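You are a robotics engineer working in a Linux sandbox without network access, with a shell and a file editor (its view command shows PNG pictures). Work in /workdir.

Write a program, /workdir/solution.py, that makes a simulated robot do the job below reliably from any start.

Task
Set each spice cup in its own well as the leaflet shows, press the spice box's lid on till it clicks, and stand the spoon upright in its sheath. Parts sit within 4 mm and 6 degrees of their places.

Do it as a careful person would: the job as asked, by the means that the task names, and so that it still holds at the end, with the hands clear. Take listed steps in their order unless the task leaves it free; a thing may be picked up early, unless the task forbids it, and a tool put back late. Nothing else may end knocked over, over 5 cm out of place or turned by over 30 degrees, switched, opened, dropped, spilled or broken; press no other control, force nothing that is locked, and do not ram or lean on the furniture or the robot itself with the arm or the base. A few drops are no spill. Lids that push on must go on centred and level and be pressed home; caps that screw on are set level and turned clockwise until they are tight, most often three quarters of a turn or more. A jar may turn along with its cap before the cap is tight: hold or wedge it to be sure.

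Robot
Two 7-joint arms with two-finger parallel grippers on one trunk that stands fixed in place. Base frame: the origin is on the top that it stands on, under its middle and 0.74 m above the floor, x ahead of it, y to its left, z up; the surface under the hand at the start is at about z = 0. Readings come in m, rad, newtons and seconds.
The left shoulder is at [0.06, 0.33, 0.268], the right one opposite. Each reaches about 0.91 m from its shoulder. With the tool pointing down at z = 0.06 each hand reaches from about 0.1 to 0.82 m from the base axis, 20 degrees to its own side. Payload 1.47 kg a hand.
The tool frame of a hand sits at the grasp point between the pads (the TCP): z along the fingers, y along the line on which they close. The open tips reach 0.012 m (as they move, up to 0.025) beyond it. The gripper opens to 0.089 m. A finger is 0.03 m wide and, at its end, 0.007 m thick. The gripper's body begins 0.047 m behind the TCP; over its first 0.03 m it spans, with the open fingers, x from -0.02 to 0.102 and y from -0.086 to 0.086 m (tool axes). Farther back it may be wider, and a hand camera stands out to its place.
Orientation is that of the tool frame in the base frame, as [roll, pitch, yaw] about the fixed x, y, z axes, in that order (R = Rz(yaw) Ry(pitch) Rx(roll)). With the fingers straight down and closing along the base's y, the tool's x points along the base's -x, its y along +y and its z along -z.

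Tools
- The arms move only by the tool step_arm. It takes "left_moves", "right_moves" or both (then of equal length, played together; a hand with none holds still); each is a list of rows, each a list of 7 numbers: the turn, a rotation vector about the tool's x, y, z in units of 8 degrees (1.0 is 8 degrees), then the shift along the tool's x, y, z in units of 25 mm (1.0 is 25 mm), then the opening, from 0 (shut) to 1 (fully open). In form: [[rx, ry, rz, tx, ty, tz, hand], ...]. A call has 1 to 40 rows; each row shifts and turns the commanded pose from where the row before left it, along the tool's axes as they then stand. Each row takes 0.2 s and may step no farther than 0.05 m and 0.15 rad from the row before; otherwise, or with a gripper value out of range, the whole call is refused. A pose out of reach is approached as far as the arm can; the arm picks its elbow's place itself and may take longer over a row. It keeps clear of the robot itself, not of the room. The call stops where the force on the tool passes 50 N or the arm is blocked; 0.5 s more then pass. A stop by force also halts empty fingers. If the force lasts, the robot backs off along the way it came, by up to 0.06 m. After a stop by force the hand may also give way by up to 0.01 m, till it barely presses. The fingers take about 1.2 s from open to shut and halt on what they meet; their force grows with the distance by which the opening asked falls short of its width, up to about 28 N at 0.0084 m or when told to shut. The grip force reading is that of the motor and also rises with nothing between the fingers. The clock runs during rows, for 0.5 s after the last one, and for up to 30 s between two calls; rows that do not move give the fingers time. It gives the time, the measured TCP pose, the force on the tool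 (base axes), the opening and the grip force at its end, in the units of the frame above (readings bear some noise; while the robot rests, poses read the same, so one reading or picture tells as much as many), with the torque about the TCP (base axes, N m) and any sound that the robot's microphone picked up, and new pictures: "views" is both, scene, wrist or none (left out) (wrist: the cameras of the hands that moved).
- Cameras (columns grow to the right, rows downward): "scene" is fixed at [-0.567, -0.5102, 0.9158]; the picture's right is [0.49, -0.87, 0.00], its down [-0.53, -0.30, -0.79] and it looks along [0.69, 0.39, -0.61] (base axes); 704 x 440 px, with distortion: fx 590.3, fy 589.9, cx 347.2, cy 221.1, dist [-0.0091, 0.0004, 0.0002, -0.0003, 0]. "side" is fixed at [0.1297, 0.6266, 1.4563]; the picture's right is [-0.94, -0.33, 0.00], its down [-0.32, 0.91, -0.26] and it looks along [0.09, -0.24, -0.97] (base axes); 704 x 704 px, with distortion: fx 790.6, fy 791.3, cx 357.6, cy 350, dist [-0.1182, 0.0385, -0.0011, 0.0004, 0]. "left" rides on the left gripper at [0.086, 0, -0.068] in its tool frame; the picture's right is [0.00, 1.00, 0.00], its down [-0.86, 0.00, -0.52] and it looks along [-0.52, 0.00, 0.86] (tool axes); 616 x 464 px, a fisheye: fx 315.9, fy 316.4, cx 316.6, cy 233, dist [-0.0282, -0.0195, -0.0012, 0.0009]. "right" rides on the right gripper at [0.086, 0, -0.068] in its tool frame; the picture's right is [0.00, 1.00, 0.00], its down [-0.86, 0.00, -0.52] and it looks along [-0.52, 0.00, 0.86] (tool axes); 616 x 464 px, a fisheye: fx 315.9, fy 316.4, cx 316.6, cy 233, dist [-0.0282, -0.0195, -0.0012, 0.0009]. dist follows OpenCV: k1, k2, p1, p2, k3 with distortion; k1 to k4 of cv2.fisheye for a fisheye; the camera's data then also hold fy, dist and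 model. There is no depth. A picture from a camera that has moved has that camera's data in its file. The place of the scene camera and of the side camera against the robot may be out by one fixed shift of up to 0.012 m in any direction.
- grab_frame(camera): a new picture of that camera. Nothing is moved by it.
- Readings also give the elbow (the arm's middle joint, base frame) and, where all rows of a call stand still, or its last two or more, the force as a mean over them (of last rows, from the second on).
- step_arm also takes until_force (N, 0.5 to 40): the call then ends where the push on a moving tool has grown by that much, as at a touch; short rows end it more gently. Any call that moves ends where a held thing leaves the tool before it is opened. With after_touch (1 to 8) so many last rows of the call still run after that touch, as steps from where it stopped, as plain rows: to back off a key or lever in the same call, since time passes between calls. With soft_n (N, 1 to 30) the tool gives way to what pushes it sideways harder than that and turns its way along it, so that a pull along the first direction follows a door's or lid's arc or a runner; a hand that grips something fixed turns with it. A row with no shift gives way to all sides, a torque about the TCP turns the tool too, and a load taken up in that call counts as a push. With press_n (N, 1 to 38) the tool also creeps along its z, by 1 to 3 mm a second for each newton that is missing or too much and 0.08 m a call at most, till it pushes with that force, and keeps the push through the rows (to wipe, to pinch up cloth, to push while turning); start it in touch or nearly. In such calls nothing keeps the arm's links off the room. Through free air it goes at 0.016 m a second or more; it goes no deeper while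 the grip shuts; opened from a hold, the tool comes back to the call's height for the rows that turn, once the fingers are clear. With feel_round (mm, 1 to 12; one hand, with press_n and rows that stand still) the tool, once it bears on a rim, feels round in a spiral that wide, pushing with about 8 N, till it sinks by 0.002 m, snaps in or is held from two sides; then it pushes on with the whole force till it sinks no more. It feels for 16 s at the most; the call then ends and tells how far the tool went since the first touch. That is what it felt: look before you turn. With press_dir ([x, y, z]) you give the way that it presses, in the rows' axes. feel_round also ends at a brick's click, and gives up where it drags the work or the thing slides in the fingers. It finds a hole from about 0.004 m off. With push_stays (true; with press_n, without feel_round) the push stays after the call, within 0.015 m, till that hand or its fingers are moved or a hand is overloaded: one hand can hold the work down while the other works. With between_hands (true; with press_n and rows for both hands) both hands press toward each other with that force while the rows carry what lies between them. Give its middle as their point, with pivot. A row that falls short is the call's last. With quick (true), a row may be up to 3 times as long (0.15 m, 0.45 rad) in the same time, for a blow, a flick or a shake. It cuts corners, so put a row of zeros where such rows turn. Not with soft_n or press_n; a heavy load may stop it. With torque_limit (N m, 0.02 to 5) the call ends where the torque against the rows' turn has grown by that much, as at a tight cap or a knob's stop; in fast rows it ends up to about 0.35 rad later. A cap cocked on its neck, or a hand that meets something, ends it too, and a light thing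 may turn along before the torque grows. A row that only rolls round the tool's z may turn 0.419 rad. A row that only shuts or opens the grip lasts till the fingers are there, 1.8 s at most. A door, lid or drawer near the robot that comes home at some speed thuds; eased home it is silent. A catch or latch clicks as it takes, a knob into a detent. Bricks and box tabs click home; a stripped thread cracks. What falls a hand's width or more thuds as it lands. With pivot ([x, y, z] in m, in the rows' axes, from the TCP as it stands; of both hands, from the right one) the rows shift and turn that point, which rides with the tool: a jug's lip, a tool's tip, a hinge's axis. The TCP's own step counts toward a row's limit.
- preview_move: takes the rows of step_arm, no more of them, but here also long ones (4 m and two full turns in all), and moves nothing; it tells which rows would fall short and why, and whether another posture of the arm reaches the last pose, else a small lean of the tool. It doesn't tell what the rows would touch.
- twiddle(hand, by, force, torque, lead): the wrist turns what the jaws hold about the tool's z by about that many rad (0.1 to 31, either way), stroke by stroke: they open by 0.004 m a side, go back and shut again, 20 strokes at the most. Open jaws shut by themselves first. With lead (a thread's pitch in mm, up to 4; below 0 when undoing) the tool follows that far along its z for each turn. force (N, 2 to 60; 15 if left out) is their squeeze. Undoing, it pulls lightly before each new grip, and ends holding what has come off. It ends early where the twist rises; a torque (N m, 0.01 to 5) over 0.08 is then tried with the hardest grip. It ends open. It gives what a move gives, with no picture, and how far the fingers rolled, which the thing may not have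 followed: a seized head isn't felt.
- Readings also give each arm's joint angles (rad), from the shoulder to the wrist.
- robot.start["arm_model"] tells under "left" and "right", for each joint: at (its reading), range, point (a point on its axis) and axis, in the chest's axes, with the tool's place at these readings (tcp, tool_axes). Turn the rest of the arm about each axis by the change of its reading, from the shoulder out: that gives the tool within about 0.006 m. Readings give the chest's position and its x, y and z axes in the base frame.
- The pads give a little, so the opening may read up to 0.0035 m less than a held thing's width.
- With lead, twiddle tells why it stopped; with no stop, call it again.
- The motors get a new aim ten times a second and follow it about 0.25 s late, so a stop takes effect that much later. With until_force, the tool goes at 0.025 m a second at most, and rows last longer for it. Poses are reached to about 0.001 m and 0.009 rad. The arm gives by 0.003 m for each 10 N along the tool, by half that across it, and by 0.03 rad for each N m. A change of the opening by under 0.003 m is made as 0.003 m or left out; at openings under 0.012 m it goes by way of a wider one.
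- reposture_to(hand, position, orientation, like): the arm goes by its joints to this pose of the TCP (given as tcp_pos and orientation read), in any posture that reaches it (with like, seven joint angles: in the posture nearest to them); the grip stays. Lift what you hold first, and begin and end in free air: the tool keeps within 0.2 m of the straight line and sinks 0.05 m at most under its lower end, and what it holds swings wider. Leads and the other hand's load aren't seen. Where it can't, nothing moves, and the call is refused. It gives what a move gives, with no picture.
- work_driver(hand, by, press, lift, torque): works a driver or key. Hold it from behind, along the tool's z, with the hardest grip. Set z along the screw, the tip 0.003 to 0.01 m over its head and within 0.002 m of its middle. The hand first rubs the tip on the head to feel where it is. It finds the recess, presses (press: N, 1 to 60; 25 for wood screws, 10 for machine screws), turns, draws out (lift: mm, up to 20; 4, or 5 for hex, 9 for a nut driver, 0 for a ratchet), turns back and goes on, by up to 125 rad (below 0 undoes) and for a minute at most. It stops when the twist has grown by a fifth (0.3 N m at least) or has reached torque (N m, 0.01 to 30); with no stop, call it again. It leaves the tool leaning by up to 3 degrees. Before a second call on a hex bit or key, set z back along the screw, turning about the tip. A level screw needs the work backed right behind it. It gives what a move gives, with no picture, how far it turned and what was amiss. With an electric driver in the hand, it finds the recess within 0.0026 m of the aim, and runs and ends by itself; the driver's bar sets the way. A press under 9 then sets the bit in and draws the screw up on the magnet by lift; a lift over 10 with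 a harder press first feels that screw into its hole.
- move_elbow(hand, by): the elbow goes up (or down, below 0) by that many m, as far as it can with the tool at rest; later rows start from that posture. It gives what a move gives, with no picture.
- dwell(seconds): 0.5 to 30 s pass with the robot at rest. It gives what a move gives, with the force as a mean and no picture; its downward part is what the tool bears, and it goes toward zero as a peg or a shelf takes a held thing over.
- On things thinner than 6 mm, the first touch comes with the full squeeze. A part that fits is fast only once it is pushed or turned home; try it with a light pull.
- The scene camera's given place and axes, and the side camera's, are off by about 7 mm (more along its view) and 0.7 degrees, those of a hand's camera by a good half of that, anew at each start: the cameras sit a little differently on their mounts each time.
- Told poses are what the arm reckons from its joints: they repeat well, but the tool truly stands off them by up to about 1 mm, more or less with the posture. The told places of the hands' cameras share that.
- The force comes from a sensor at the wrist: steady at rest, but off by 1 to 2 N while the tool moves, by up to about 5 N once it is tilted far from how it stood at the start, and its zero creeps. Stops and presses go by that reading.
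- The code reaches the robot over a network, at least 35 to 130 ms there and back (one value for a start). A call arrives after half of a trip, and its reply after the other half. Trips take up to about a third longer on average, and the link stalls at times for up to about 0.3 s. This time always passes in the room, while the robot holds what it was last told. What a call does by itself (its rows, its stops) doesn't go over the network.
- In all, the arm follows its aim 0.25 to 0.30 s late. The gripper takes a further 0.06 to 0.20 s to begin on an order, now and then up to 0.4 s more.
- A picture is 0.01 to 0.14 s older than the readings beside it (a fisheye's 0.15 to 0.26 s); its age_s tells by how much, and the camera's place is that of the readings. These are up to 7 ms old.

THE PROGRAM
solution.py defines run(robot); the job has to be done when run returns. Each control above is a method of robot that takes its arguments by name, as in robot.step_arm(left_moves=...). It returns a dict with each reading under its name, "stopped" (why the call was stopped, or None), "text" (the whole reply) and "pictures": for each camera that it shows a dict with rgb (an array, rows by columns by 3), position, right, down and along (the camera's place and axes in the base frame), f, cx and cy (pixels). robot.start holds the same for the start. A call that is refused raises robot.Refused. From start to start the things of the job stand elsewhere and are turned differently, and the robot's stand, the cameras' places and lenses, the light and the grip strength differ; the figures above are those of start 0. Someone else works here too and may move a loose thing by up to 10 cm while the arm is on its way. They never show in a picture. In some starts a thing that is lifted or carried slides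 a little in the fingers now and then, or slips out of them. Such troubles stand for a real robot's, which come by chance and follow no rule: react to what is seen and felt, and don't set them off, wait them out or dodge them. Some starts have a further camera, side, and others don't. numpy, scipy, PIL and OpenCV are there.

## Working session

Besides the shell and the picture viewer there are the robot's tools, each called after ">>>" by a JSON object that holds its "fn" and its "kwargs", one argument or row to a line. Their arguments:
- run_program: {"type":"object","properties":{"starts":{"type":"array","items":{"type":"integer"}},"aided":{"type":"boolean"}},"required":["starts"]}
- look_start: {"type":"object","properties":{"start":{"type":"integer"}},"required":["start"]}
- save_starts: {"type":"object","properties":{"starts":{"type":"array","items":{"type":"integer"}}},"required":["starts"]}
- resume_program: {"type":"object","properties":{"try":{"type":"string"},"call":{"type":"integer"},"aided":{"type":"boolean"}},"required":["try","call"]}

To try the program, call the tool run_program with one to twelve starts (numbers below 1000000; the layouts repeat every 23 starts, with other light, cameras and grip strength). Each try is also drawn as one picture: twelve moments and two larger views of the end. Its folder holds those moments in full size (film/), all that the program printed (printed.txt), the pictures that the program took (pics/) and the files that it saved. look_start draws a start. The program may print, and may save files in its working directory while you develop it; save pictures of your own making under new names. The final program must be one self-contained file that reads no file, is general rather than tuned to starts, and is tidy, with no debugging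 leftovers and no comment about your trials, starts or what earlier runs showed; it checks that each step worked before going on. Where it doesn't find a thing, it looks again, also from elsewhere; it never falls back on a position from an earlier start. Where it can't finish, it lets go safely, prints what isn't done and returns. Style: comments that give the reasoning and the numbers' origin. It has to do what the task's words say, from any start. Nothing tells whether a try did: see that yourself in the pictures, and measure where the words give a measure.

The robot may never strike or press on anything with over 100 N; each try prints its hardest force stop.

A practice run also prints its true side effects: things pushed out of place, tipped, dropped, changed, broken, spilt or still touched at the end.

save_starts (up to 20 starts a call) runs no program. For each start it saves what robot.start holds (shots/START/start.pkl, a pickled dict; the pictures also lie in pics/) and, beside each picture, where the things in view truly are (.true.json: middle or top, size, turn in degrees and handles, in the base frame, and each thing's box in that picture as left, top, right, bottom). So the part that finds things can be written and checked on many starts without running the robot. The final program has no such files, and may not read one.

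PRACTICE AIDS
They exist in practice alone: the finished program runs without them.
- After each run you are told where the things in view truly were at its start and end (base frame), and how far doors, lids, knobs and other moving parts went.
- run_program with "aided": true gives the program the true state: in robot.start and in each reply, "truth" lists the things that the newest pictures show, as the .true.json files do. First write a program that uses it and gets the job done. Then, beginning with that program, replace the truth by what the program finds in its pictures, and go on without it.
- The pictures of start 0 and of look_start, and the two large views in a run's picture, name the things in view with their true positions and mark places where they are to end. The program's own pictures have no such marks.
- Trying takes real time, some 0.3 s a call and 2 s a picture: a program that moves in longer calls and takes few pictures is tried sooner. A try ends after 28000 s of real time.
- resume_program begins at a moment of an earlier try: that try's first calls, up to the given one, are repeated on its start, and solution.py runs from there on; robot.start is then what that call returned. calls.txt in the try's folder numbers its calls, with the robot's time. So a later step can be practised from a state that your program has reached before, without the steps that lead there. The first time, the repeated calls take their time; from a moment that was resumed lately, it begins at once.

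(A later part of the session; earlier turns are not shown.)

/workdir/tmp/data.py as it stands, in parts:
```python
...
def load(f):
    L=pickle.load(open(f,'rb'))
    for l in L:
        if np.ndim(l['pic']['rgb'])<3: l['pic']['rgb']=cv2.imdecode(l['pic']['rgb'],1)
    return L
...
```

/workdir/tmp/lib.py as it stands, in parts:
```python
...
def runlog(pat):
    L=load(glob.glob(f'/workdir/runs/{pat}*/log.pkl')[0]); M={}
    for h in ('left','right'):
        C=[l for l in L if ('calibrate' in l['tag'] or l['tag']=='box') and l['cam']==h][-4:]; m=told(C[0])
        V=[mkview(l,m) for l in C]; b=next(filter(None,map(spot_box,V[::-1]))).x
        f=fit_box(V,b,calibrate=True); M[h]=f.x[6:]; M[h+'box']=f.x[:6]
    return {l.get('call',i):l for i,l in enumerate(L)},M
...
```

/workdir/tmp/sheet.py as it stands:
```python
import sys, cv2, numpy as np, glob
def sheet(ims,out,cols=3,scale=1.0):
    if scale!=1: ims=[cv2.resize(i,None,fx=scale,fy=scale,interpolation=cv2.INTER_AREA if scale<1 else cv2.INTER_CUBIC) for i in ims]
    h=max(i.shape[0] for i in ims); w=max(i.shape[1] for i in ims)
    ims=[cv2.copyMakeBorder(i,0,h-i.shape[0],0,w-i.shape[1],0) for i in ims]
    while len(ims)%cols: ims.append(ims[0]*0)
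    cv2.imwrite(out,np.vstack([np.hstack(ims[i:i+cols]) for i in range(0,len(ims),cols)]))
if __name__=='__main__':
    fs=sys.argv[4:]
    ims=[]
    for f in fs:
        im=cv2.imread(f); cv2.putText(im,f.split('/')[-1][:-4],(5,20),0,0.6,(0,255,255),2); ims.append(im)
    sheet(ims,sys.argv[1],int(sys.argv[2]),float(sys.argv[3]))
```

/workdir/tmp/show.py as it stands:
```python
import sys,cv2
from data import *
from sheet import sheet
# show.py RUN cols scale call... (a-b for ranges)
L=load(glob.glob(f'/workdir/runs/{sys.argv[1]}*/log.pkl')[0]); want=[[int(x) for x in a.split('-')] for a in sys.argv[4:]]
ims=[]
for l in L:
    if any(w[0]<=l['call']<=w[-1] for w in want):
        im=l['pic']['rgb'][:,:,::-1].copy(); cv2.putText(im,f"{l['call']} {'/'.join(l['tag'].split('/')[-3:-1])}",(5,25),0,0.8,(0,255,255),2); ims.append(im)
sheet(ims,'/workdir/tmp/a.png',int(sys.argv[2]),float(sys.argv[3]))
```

```bash
cd /workdir && grep -v '^\[[0-9]*\]    ' runs/016_start18/out.txt | cut -c1-160 | head -70; sed -n '60,135p' runs/016_start18/out.txt | grep '    ' | cut -c1-230; ls runs/016_start18; cat tmp/data.py
```

```text
[0] STEP 1
[42] STEP 2
[45] grasp 0.0 0 0 0.0
[49] pre salt [-0.2 -0.1] 0.83
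[55] box [0.4 0.7 0.  3.  0.  0. ] 0.85 0.74
[57] box [0.  0.  0.  1.6 0.  0. ] 0.9 0.6
[59] high -0.8
[63] cup salt [ 1.1 -1.1] 0.79
[63] STEP 3
[67] grasp 0.28 135 0 0.0
[72] pre chilli [1.9 0.9] 0.13
[72] Setback: the chilli is not where it was.
[72] STEP 3
[76] grasp 0.41 165 0 0.0
[79] MOVED chilli
[83] grasp 2.17 105 0 0.0
[88] pre chilli [ 0.1 -0.2] 1.0
[89] Setback: a finger met something at the chilli.
[89] STEP 3
[93] grasp 2.28 135 0 0.0
[98] pre chilli [-0.1  0. ] 0.94
[104] box [-0.1 -0.4  0.  -2.2  0.   0. ] 0.84 0.48
[106] grain 0.01 0.31
[106] MOVED in hand chilli [0.0, 0.0, -2.0, 0.0, 0.0, 78.5]
[106] box [-0.2  0.   0.  -3.1  0.   0. ] 0.73 0.43
[108] high -0.0
[113] cup chilli [-1.1  0. ] 0.89
[113] STEP 4
[119] grasp 0.17 -105 0 -0.0075
[124] pre turmeric [-0.3  0.3] 1.0
[128] Setback: the turmeric slipped out of the fingers.
[129] STEP 4
[133] grasp 0.17 -105 0 -0.0075
[136] MOVED turmeric
[140] grasp 1.2 -105 0 -0.0075
[145] pre turmeric [-0.4  0.2] 0.98
[151] box [-0.1 -0.6  0.   4.1  0.   0. ] 0.82 0.71
[153] box [ 0.1  0.2  0.  -1.   0.   0. ] 0.94 0.45
[155] high 0.1
[159] cup turmeric [-0.1  1. ] 1.0
[159] STEP 5
[164] grasp 4.45 30 5 0.0
[165] Setback: the right arm fell short.
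[165] STEP 5
[171] grasp 4.45 30 5 0.0
[172] Setback: the right arm fell short.
[172] STEP 5
[178] grasp 4.45 30 5 0.0
[179] Setback: the right arm fell short.
[179] STEP 5
[185] grasp 4.45 30 5 0.0
[186] Setback: the right arm fell short.
[186] STEP 5
[192] grasp 4.45 30 5 0.0
[193] Setback: the right arm fell short.
[193] STEP 5
[199] grasp 4.45 30 5 0.0
[200] Setback: the right arm fell short.
[200] Not done: setting the mustard seed in its well; setting the cardamom in its well; setting the cumin in its well; setting the coriander in its well; puttin
[56]    seat_cup/bring_to_box/go l t=125.5 p=[0.3242, 0.093, 0.0769] w=0.0517 F=[0.2, 0.4, -0.5] J=[-0.0, -0.1, 0.8, 2.7, 0.2, 0.6, -0.1]  
[57]    seat_cup/bring_to_box/look l t=126.2 p=[0.3242, 0.093, 0.0771] w=0.0517 F=[0.0, 0.2, -0.5] J=[-0.0, -0.1, 0.8, 2.7, 0.2, 0.6, -0.1]  
[58]    seat_cup/bring_to_box/go l t=127.1 p=[0.3246, 0.0946, 0.0758] w=0.0517 F=[0.3, 0.3, -0.5] J=[-0.0, -0.1, 0.8, 2.6, 0.2, 0.6, -0.1]  
[59]    seat_cup/lower/feel l t=130.0 p=[0.3245, 0.0929, 0.0494] w=0.0517 F=[-0.1, 0.3, 0.3] J=[-0.0, -0.0, 0.8, 2.7, 0.0, 0.5, -0.0] stopped in row 11 (left hand): the force on the tool changed by as much as was asked; the comman
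[60]    seat_cup/let_go/grip l t=131.2 p=[0.3245, 0.0929, 0.0493] w=0.0556 F=[0.1, 0.1, 0.1] J=[-0.0, -0.0, 0.8, 2.7, 0.0, 0.5, -0.0]  
[61]    seat_cup/let_go/go l t=132.9 p=[0.3244, 0.0928, 0.0795] w=0.0556 F=[-0.1, 0.3, 0.1] J=[0.0, -0.1, 0.7, 2.6, 0.2, 0.6, -0.1]  
[62]    seat_cup/check_cup/rise/go l t=134.3 p=[0.3247, 0.0934, 0.14] w=0.0556 F=[0.3, 0.3, -0.3] J=[0.1, -0.3, 0.7, 2.6, 0.3, 0.8, -0.2]  
[63]    seat_cup/check_cup/look l t=135.1 p=[0.3247, 0.0933, 0.1402] w=0.0556 F=[0.2, 0.3, 0.3] J=[0.1, -0.3, 0.7, 2.6, 0.3, 0.8, -0.2]  
[64]    seat_cup/close_in/plan_grasp/rise/go l t=136.3 p=[0.3239, 0.0934, 0.1697] w=0.0556 F=[-0.2, 0.6, -0.2] J=[0.1, -0.4, 0.6, 2.5, 0.3, 0.9, -0.2]  
[65]    seat_cup/close_in/plan_grasp/go l t=138.2 p=[0.1405, 0.0784, 0.1707] w=0.0556 F=[0.3, -0.3, -0.1] J=[0.6, -0.8, 0.6, 2.8, 0.5, 1.2, -0.4]  
[66]    seat_cup/close_in/plan_grasp/square_up l t=139.8 p=[0.1407, 0.0782, 0.1705] w=0.0556 F=[0.1, 0.1, 0.5] J=[1.2, -0.7, 0.0, 2.8, 0.0, 1.0, -0.0]  
[68]    seat_cup/close_in/plan_grasp/go l t=144.4 p=[0.1399, 0.0801, 0.1708] w=0.0697 F=[0.3, 0.5, 0.3] J=[0.7, -0.8, 0.5, 2.8, 0.4, 1.1, 2.0]  
[69]    seat_cup/close_in/plan_grasp/go l t=145.6 p=[0.0777, 0.0795, 0.157] w=0.0697 F=[0.4, 0.0, 0.0] J=[0.9, -0.9, 0.6, 2.8, 0.5, 1.1, 1.9]  
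[70]    seat_cup/close_in/look l t=146.4 p=[0.078, 0.079, 0.157] w=0.0697 F=[0.2, 0.0, -0.1] J=[0.9, -0.8, 0.6, 2.8, 0.5, 1.1, 1.9]  
[71]    seat_cup/take/go l t=148.6 p=[0.0787, 0.0795, 0.079] w=0.0697 F=[0.0, 0.2, 0.6] J=[0.9, -0.6, 0.7, 3.0, 0.6, 0.8, 1.9]  
[72]    seat_cup/take/look l t=149.4 p=[0.0787, 0.0795, 0.0793] w=0.0697 F=[0.0, 0.2, 0.1] J=[0.9, -0.6, 0.7, 3.0, 0.6, 0.8, 1.9]  
[73]    seat_cup/close_in/plan_grasp/rise/go l t=151.2 p=[0.0787, 0.0794, 0.1691] w=0.0697 F=[0.1, 0.0, 0.5] J=[0.9, -0.9, 0.6, 2.8, 0.5, 1.2, 1.9]  
[74]    seat_cup/close_in/plan_grasp/rise/go l t=152.5 p=[0.1407, 0.0795, 0.1702] w=0.0697 F=[-0.6, -0.4, -0.3] J=[0.7, -0.8, 0.5, 2.8, 0.4, 1.1, 2.0]  
[75]    seat_cup/close_in/plan_grasp/go l t=157.1 p=[0.1402, 0.0794, 0.1699] w=0.0697 F=[0.5, 0.0, 0.1] J=[1.2, -0.7, 0.0, 2.8, 0.0, 1.0, -0.0]  
[77]    seat_cup/close_in/plan_grasp/go l t=162.7 p=[0.1397, 0.0792, 0.1705] w=0.0697 F=[0.0, 0.2, 0.0] J=[0.6, -0.8, 0.6, 2.8, 0.5, 1.2, 2.4]  
[78]    seat_cup/close_in/plan_grasp/go l t=163.9 p=[0.0791, 0.0798, 0.1562] w=0.0697 F=[0.3, 0.3, 0.1] J=[0.8, -0.9, 0.7, 2.8, 0.6, 1.2, 2.4]  
[79]    seat_cup/close_in/look l t=164.7 p=[0.0794, 0.0796, 0.1563] w=0.0697 F=[0.2, 0.4, 0.1] J=[0.8, -0.9, 0.7, 2.8, 0.6, 1.2, 2.4]  
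[80]    seat_cup/close_in/plan_grasp/rise/go l t=166.0 p=[0.0788, 0.079, 0.1699] w=0.0697 F=[-0.2, 0.2, -0.1] J=[0.8, -0.9, 0.7, 2.8, 0.5, 1.2, 2.4]  
[81]    seat_cup/close_in/plan_grasp/rise/go l t=167.2 p=[0.1402, 0.079, 0.1705] w=0.0697 F=[0.0, 0.4, 0.3] J=[0.6, -0.8, 0.6, 2.8, 0.5, 1.1, 2.4]  
[82]    seat_cup/close_in/plan_grasp/go l t=172.8 p=[0.1397, 0.0284, 0.1701] w=0.0697 F=[0.2, 0.3, 0.4] J=[1.2, -0.5, 0.1, 2.7, 0.1, 1.0, -0.1]  
[84]    seat_cup/close_in/plan_grasp/go l t=176.6 p=[0.1403, 0.0272, 0.1697] w=0.0697 F=[0.3, 0.0, 0.4] J=[0.8, -0.5, 0.5, 2.7, 0.3, 1.0, 1.6]  
[85]    seat_cup/close_in/plan_grasp/go l t=177.6 p=[0.0845, 0.0276, 0.1569] w=0.0697 F=[0.1, 0.3, -0.2] J=[0.9, -0.6, 0.5, 2.7, 0.3, 1.0, 1.6]  
[86]    seat_cup/close_in/look l t=178.4 p=[0.0847, 0.0276, 0.1566] w=0.0697 F=[0.1, 0.2, 0.1] J=[0.9, -0.6, 0.5, 2.7, 0.3, 1.0, 1.6]  
[87]    seat_cup/take/go l t=180.6 p=[0.0849, 0.0273, 0.0797] w=0.0697 F=[-0.2, 0.2, 0.3] J=[0.9, -0.3, 0.6, 2.8, 0.3, 0.6, 1.6]  
[88]    seat_cup/take/look l t=181.4 p=[0.0849, 0.0273, 0.0797] w=0.0697 F=[0.2, 0.1, -0.1] J=[0.9, -0.3, 0.6, 2.8, 0.3, 0.6, 1.6]  
[89]    seat_cup/take/feel l t=183.8 p=[0.0851, 0.0268, 0.0605] w=0.0697 F=[0.2, 0.5, 0.8] J=[0.9, -0.3, 0.7, 2.8, 0.3, 0.5, 1.6] stopped in row 9 (left hand): the force on the tool changed by as much as was asked; the commanded p
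[90]    seat_cup/close_in/plan_grasp/rise/go l t=185.5 p=[0.0852, 0.0273, 0.1502] w=0.0697 F=[0.4, 0.1, 0.0] J=[0.9, -0.6, 0.6, 2.7, 0.4, 0.9, 1.5]  
[91]    seat_cup/close_in/plan_grasp/rise/go l t=186.5 p=[0.1396, 0.0276, 0.1701] w=0.0697 F=[0.0, 0.0, 0.3] J=[0.8, -0.5, 0.5, 2.7, 0.3, 1.0, 1.6]  
[92]    seat_cup/close_in/plan_grasp/go l t=190.3 p=[0.1394, 0.0275, 0.1705] w=0.0697 F=[0.1, 0.3, -0.1] J=[1.2, -0.5, 0.2, 2.7, 0.1, 0.9, -0.1]  
[94]    seat_cup/close_in/plan_grasp/go l t=195.0 p=[0.14, 0.0273, 0.17] w=0.0697 F=[-0.1, 0.6, 0.1] J=[0.7, -0.6, 0.6, 2.6, 0.4, 1.0, 2.1]  
[95]    seat_cup/close_in/plan_grasp/go l t=195.9 p=[0.0839, 0.028, 0.1563] w=0.0697 F=[-0.1, 0.3, 0.1] J=[0.8, -0.6, 0.7, 2.7, 0.4, 1.0, 2.0]  
[96]    seat_cup/close_in/look l t=196.7 p=[0.0844, 0.0278, 0.1564] w=0.0697 F=[0.2, -0.1, -0.2] J=[0.8, -0.6, 0.7, 2.7, 0.4, 1.0, 2.0]  
[97]    seat_cup/take/go l t=198.8 p=[0.0853, 0.0273, 0.0802] w=0.0697 F=[0.0, 0.4, 0.1] J=[0.8, -0.4, 0.8, 2.8, 0.4, 0.7, 2.0]  
[98]    seat_cup/take/look l t=199.6 p=[0.0852, 0.0275, 0.0803] w=0.0697 F=[0.3, 0.1, 0.2] J=[0.8, -0.4, 0.8, 2.8, 0.4, 0.7, 2.0]  
[99]    seat_cup/take/feel l t=202.7 p=[0.0848, 0.027, 0.0462] w=0.0697 F=[0.1, 0.3, 0.1] J=[0.7, -0.2, 0.8, 2.8, 0.4, 0.5, 2.1]  
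[100]    seat_cup/take/grip l t=204.6 p=[0.0848, 0.0267, 0.0464] w=0.0504 F=[0.1, 0.1, 0.3] J=[0.7, -0.2, 0.8, 2.8, 0.4, 0.5, 2.1]  
[101]    seat_cup/take/look l t=205.4 p=[0.0848, 0.0267, 0.0464] w=0.0504 F=[-0.1, 0.1, 0.1] J=[0.7, -0.2, 0.8, 2.8, 0.4, 0.5, 2.1]  
[102]    seat_cup/bring_to_box/carry/lift/go l t=207.7 p=[0.0849, 0.0267, 0.1582] w=0.0504 F=[-0.3, 0.4, -0.5] J=[0.8, -0.6, 0.6, 2.7, 0.4, 1.0, 2.0]  
[103]    seat_cup/bring_to_box/carry/go l t=212.0 p=[0.3859, 0.1107, 0.1594] w=0.0504 F=[0.0, 0.1, -0.5] J=[0.4, -0.2, 0.2, 2.4, 0.0, 0.9, 0.9]  
[104]    seat_cup/bring_to_box/look l t=213.0 p=[0.3854, 0.1105, 0.1595] w=0.0504 F=[0.1, -0.2, -0.6] J=[0.4, -0.2, 0.2, 2.4, 0.0, 0.9, 0.9]  
[105]    seat_cup/bring_to_box/go l t=215.9 p=[0.385, 0.1071, 0.0763] w=0.05 F=[-0.3, 0.5, -1.0] J=[0.4, 0.0, 0.2, 2.5, 0.0, 0.6, 0.9]  
[106]    seat_cup/bring_to_box/look l t=216.7 p=[0.3851, 0.1072, 0.0765] w=0.05 F=[-0.3, 0.3, -0.7] J=[0.4, 0.0, 0.2, 2.5, 0.0, 0.6, 0.9]  
[107]    seat_cup/bring_to_box/go l t=217.8 p=[0.3873, 0.1086, 0.074] w=0.05 F=[0.1, 0.4, -0.7] J=[0.4, 0.1, 0.2, 2.5, 0.1, 0.7, 0.9]  
[108]    seat_cup/lower/feel l t=220.6 p=[0.387, 0.109, 0.0484] w=0.05 F=[-0.2, 0.2, 0.3] J=[0.4, 0.1, 0.2, 2.5, 0.1, 0.6, 0.9] stopped in row 11 (left hand): the force on the tool changed by as much as was asked; the commanded po
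[109]    seat_cup/let_go/grip l t=221.9 p=[0.387, 0.109, 0.0483] w=0.0553 F=[-0.1, 0.2, 0.4] J=[0.4, 0.1, 0.2, 2.5, 0.1, 0.6, 0.9]  
[110]    seat_cup/let_go/go l t=223.7 p=[0.3895, 0.1102, 0.0786] w=0.0553 F=[-0.2, 0.3, 0.0] J=[0.4, 0.1, 0.2, 2.5, 0.1, 0.7, 0.9]  
[111]    seat_cup/check_cup/rise/go l t=225.2 p=[0.3938, 0.1123, 0.1396] w=0.0553 F=[0.1, 0.3, -0.2] J=[0.4, -0.1, 0.2, 2.4, 0.1, 0.9, 0.8]  
[112]    seat_cup/check_cup/rise/go l t=226.0 p=[0.3938, 0.1108, 0.1407] w=0.0553 F=[-0.3, 0.2, 0.3] J=[0.4, -0.1, 0.2, 2.4, 0.0, 0.8, 0.9]  
[113]    seat_cup/check_cup/look l t=226.8 p=[0.3944, 0.1109, 0.1402] w=0.0553 F=[0.1, 0.1, 0.0] J=[0.4, -0.1, 0.2, 2.4, 0.0, 0.8, 0.9]  
calls.txt
film
film.png
log.pkl
out.txt
pics
printed.txt
snaps.pkl
solution.py
import pickle,glob,numpy as np,cv2
def load(f):
    L=pickle.load(open(f,'rb'))
    for l in L:
        if np.ndim(l['pic']['rgb'])<3: l['pic']['rgb']=cv2.imdecode(l['pic']['rgb'],1)
    return L
def logs(pat='007_*'):
    for f in sorted(glob.glob(f'/workdir/runs/{pat}/log.pkl')):
        yield f.split('/')[-2],load(f)
def truth(L):
    T={}
    for l in L:
        for t in l['truth'] or []: T[t['name']]=t
    return T
def boxtrue(T):
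    B=T['spice box']; y=np.radians(B['yaw']); return np.r_[np.array(B['centre'][:2])-0.0148*np.array([np.cos(y),np.sin(y)]),0,y,0,0]
```

```bash
cd /workdir/tmp && python - <<'P'
from lib import *
L,M=runlog('016_start18')
prev={}
for c,l in L.items():
    for t in l['truth'] or []:
        p=np.array(t['centre']) if 'centre' in t else None
        if p is None: continue
        if t['name'] not in prev or np.linalg.norm(prev[t['name']]-p)>0.004:
            print(c,l['tag'][-40:],t['name'],p,t.get('tilt'))
            prev[t['name']]=p
P
```

```text
10 prepare/sweep/look spice box [0.334 0.082 0.02 ] 0
10 prepare/sweep/look salt cup [0.523 0.573 0.021] 0
10 prepare/sweep/look turmeric cup [ 0.104 -0.036  0.021] 0
10 prepare/sweep/look chilli cup [0.078 0.079 0.021] 0
10 prepare/sweep/look cardamom cup [0.322 0.34  0.021] 0
10 prepare/sweep/look mustard seed cup [ 0.025 -0.131  0.021] 0
10 prepare/sweep/look coriander cup [ 0.194 -0.125  0.021] 0
10 prepare/sweep/look cumin cup [0.206 0.211 0.021] 0
10 prepare/sweep/look spice spoon [0.602 0.396 0.055] 0
10 prepare/sweep/look spice box lid [0.527 0.229 0.027] 0
10 prepare/sweep/look leaflet [ 0.581 -0.042  0.133] 0
17 prepare/sweep/look spoon stand [0.602 0.396 0.014] 0
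55 seat_cup/bring_to_box/look salt cup [0.326 0.091 0.137] 0
57 seat_cup/bring_to_box/look salt cup [0.324 0.092 0.053] 0
63 seat_cup/check_cup/look salt cup [0.324 0.092 0.025] 0
72 seat_cup/take/look chilli cup [0.083 0.027 0.021] 0
104 seat_cup/bring_to_box/look chilli cup [0.386 0.11  0.134] 1
106 seat_cup/bring_to_box/look chilli cup [0.385 0.106 0.055] 1
113 seat_cup/check_cup/look chilli cup [0.384 0.108 0.025] 0
136 seat_cup/close_in/look turmeric cup [ 0.069 -0.101  0.021] 0
151 seat_cup/bring_to_box/look turmeric cup [0.368 0.047 0.133] 0
153 seat_cup/bring_to_box/look turmeric cup [0.368 0.047 0.052] 0
159 seat_cup/check_cup/look turmeric cup [0.368 0.047 0.025] 0
```

```bash
cd /workdir/tmp && ls ../shots | tr '\n' ' '; python - <<'P'
import json,glob,numpy as np
rows=[]
for s in range(23):
    T={}
    for k in (s,s+23,s+46):
        for f in glob.glob(f'../shots/{k}/pics/*.true.json')+glob.glob(f'../shots/{k}/*.true.json'):
            d=json.load(open(f))
            for t in (d if isinstance(d,list) else d.get('things',d)): T.setdefault(t['name'],t)
        if T: break
    for n,t in T.items():
        c=np.array(t['centre'][:2])
        dm=np.hypot(*c); dl=np.linalg.norm(c-[.06,.33]); dr=np.linalg.norm(c-[.06,-.33])
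        if dm<.17 or min(dl,dr)<.225: print(s,n,c,'mast',round(dm,3),'L',round(dl,3),'R',round(dr,3))
P
```

```text
0 1 10 11 12 13 14 15 16 17 18 19 2 20 21 22 23 24 25 26 27 28 29 3 30 31 32 33 34 35 36 38 39 4 5 6 7 8 9 0 salt cup [0.242 0.343] mast 0.42 L 0.182 R 0.697
0 turmeric cup [ 0.089 -0.164] mast 0.187 L 0.495 R 0.169
0 chilli cup [0.12  0.004] mast 0.12 L 0.331 R 0.339
0 mustard seed cup [0.045 0.154] mast 0.16 L 0.177 R 0.484
0 cumin cup [0.167 0.301] mast 0.344 L 0.111 R 0.64
1 turmeric cup [0.158 0.044] mast 0.164 L 0.302 R 0.387
1 chilli cup [0.244 0.322] mast 0.404 L 0.184 R 0.677
1 mustard seed cup [0.145 0.16 ] mast 0.216 L 0.19 R 0.497
1 coriander cup [ 0.11  -0.194] mast 0.223 L 0.526 R 0.145
1 cumin cup [0.206 0.238] mast 0.315 L 0.173 R 0.586
2 turmeric cup [ 0.129 -0.135] mast 0.187 L 0.47 R 0.207
2 chilli cup [0.2   0.276] mast 0.341 L 0.15 R 0.622
2 cumin cup [0.114 0.105] mast 0.155 L 0.231 R 0.438
3 turmeric cup [ 0.16  -0.003] mast 0.16 L 0.348 R 0.342
3 cardamom cup [0.263 0.268] mast 0.375 L 0.212 R 0.632
3 coriander cup [0.098 0.149] mast 0.178 L 0.185 R 0.481
4 mustard seed cup [0.25  0.268] mast 0.367 L 0.2 R 0.627
4 coriander cup [0.12  0.159] mast 0.199 L 0.181 R 0.493
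4 cumin cup [ 0.141 -0.084] mast 0.164 L 0.422 R 0.259
6 chilli cup [0.191 0.289] mast 0.346 L 0.137 R 0.633
6 coriander cup [0.105 0.207] mast 0.232 L 0.131 R 0.539
7 turmeric cup [ 0.065 -0.124] mast 0.14 L 0.454 R 0.206
7 chilli cup [0.167 0.261] mast 0.31 L 0.127 R 0.601
7 mustard seed cup [0.274 0.285] mast 0.395 L 0.219 R 0.651
7 cumin cup [0.128 0.025] mast 0.13 L 0.312 R 0.361
8 chilli cup [0.204 0.217] mast 0.298 L 0.183 R 0.566
8 mustard seed cup [0.249 0.276] mast 0.372 L 0.197 R 0.635
9 chilli cup [0.12  0.018] mast 0.121 L 0.318 R 0.353
9 mustard seed cup [0.267 0.275] mast 0.383 L 0.214 R 0.639
10 turmeric cup [0.043 0.145] mast 0.151 L 0.186 R 0.475
10 mustard seed cup [ 0.087 -0.16 ] mast 0.182 L 0.491 R 0.172
10 coriander cup [0.193 0.325] mast 0.378 L 0.133 R 0.668
11 salt cup [0.194 0.254] mast 0.32 L 0.154 R 0.599
11 turmeric cup [ 0.103 -0.162] mast 0.192 L 0.494 R 0.173
11 cumin cup [0.132 0.141] mast 0.193 L 0.202 R 0.476
12 turmeric cup [ 0.073 -0.142] mast 0.16 L 0.472 R 0.188
12 cardamom cup [0.197 0.268] mast 0.333 L 0.15 R 0.613
12 coriander cup [0.144 0.057] mast 0.155 L 0.286 R 0.396
12 cumin cup [0.075 0.176] mast 0.191 L 0.155 R 0.506
13 mustard seed cup [ 0.043 -0.149] mast 0.155 L 0.479 R 0.182
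13 coriander cup [0.176 0.241] mast 0.298 L 0.146 R 0.583
13 cumin cup [0.083 0.054] mast 0.099 L 0.277 R 0.385
14 turmeric cup [ 0.09  -0.161] mast 0.184 L 0.492 R 0.172
14 coriander cup [0.136 0.142] mast 0.197 L 0.203 R 0.478
14 cumin cup [ 0.143 -0.076] mast 0.162 L 0.414 R 0.267
15 turmeric cup [ 0.105 -0.039] mast 0.112 L 0.372 R 0.294
15 chilli cup [0.159 0.04 ] mast 0.164 L 0.306 R 0.383
15 cardamom cup [0.264 0.325] mast 0.419 L 0.204 R 0.686
15 coriander cup [0.16  0.235] mast 0.284 L 0.138 R 0.574
16 chilli cup [0.225 0.303] mast 0.377 L 0.167 R 0.654
16 coriander cup [0.074 0.138] mast 0.157 L 0.193 R 0.468
17 mustard seed cup [0.268 0.313] mast 0.412 L 0.209 R 0.676
17 coriander cup [0.163 0.249] mast 0.298 L 0.131 R 0.588
17 cumin cup [0.075 0.147] mast 0.165 L 0.184 R 0.477
18 turmeric cup [ 0.104 -0.036] mast 0.11 L 0.369 R 0.297
18 chilli cup [0.078 0.079] mast 0.111 L 0.252 R 0.409
18 mustard seed cup [ 0.025 -0.131] mast 0.133 L 0.462 R 0.202
18 cumin cup [0.206 0.211] mast 0.295 L 0.188 R 0.56
19 salt cup [0.213 0.42 ] mast 0.471 L 0.178 R 0.765
19 turmeric cup [ 0.046 -0.096] mast 0.106 L 0.426 R 0.234
19 chilli cup [0.13  0.046] mast 0.138 L 0.292 R 0.382
19 mustard seed cup [0.2   0.223] mast 0.3 L 0.176 R 0.57
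19 cumin cup [ 0.123 -0.175] mast 0.214 L 0.509 R 0.167
20 turmeric cup [ 0.103 -0.128] mast 0.164 L 0.46 R 0.207
20 coriander cup [ 0.119 -0.022] mast 0.121 L 0.357 R 0.314
21 turmeric cup [ 0.024 -0.196] mast 0.197 L 0.527 R 0.139
21 cardamom cup [0.203 0.352] mast 0.406 L 0.145 R 0.697
21 mustard seed cup [0.171 0.183] mast 0.25 L 0.184 R 0.525
22 cumin cup [0.152 0.272] mast 0.312 L 0.109 R 0.609
```

```bash
cd /workdir/tmp && python show.py 016_start18 2 0.8 86 88 143 145; ls ../runs/016_start18/film
```

```text
00_0s.png
01_18s.png
02_36s.png
03_63s.png
04_97s.png
05_122s.png
06_146s.png
07_177s.png
08_208s.png
09_265s.png
10_314s.png
11_350s.png
```

View /workdir/tmp/a.png

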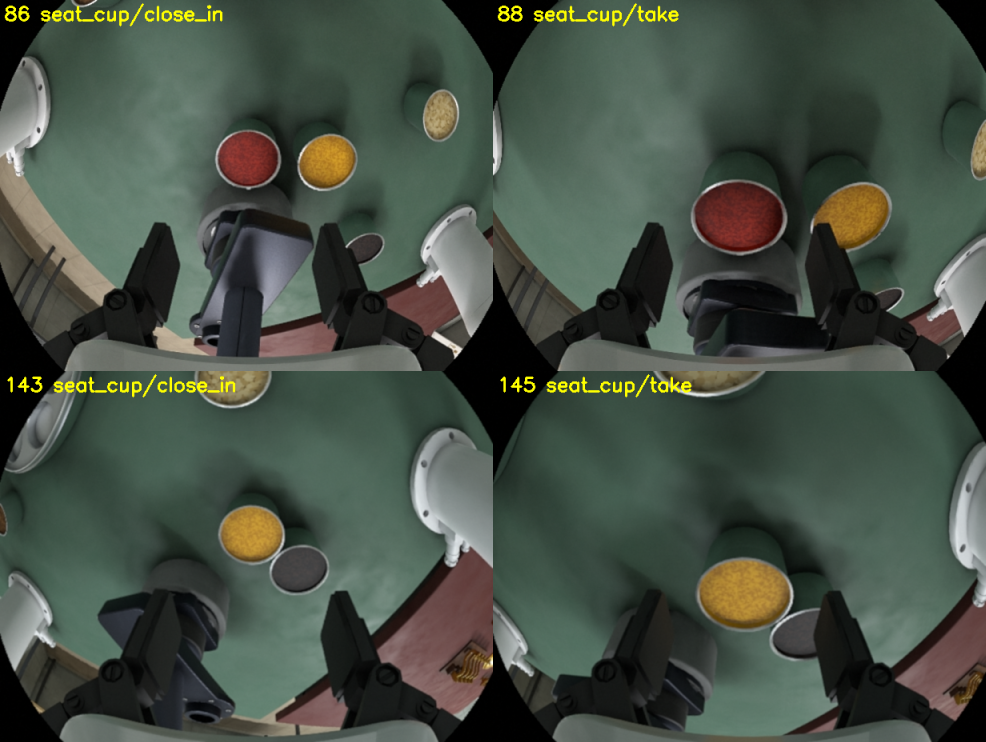

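```bash
cd /workdir/tmp && python - <<'P'
import cv2,glob,numpy as np
from sheet import sheet
fs=sorted(glob.glob('../runs/016_start18/film/*.png'))
im=cv2.imread(fs[7]); print(im.shape)
sheet([cv2.imread(fs[i]) for i in (6,7,9,10)],'a.png',2,0.9)
P
```

```text
(400, 640, 3)
```

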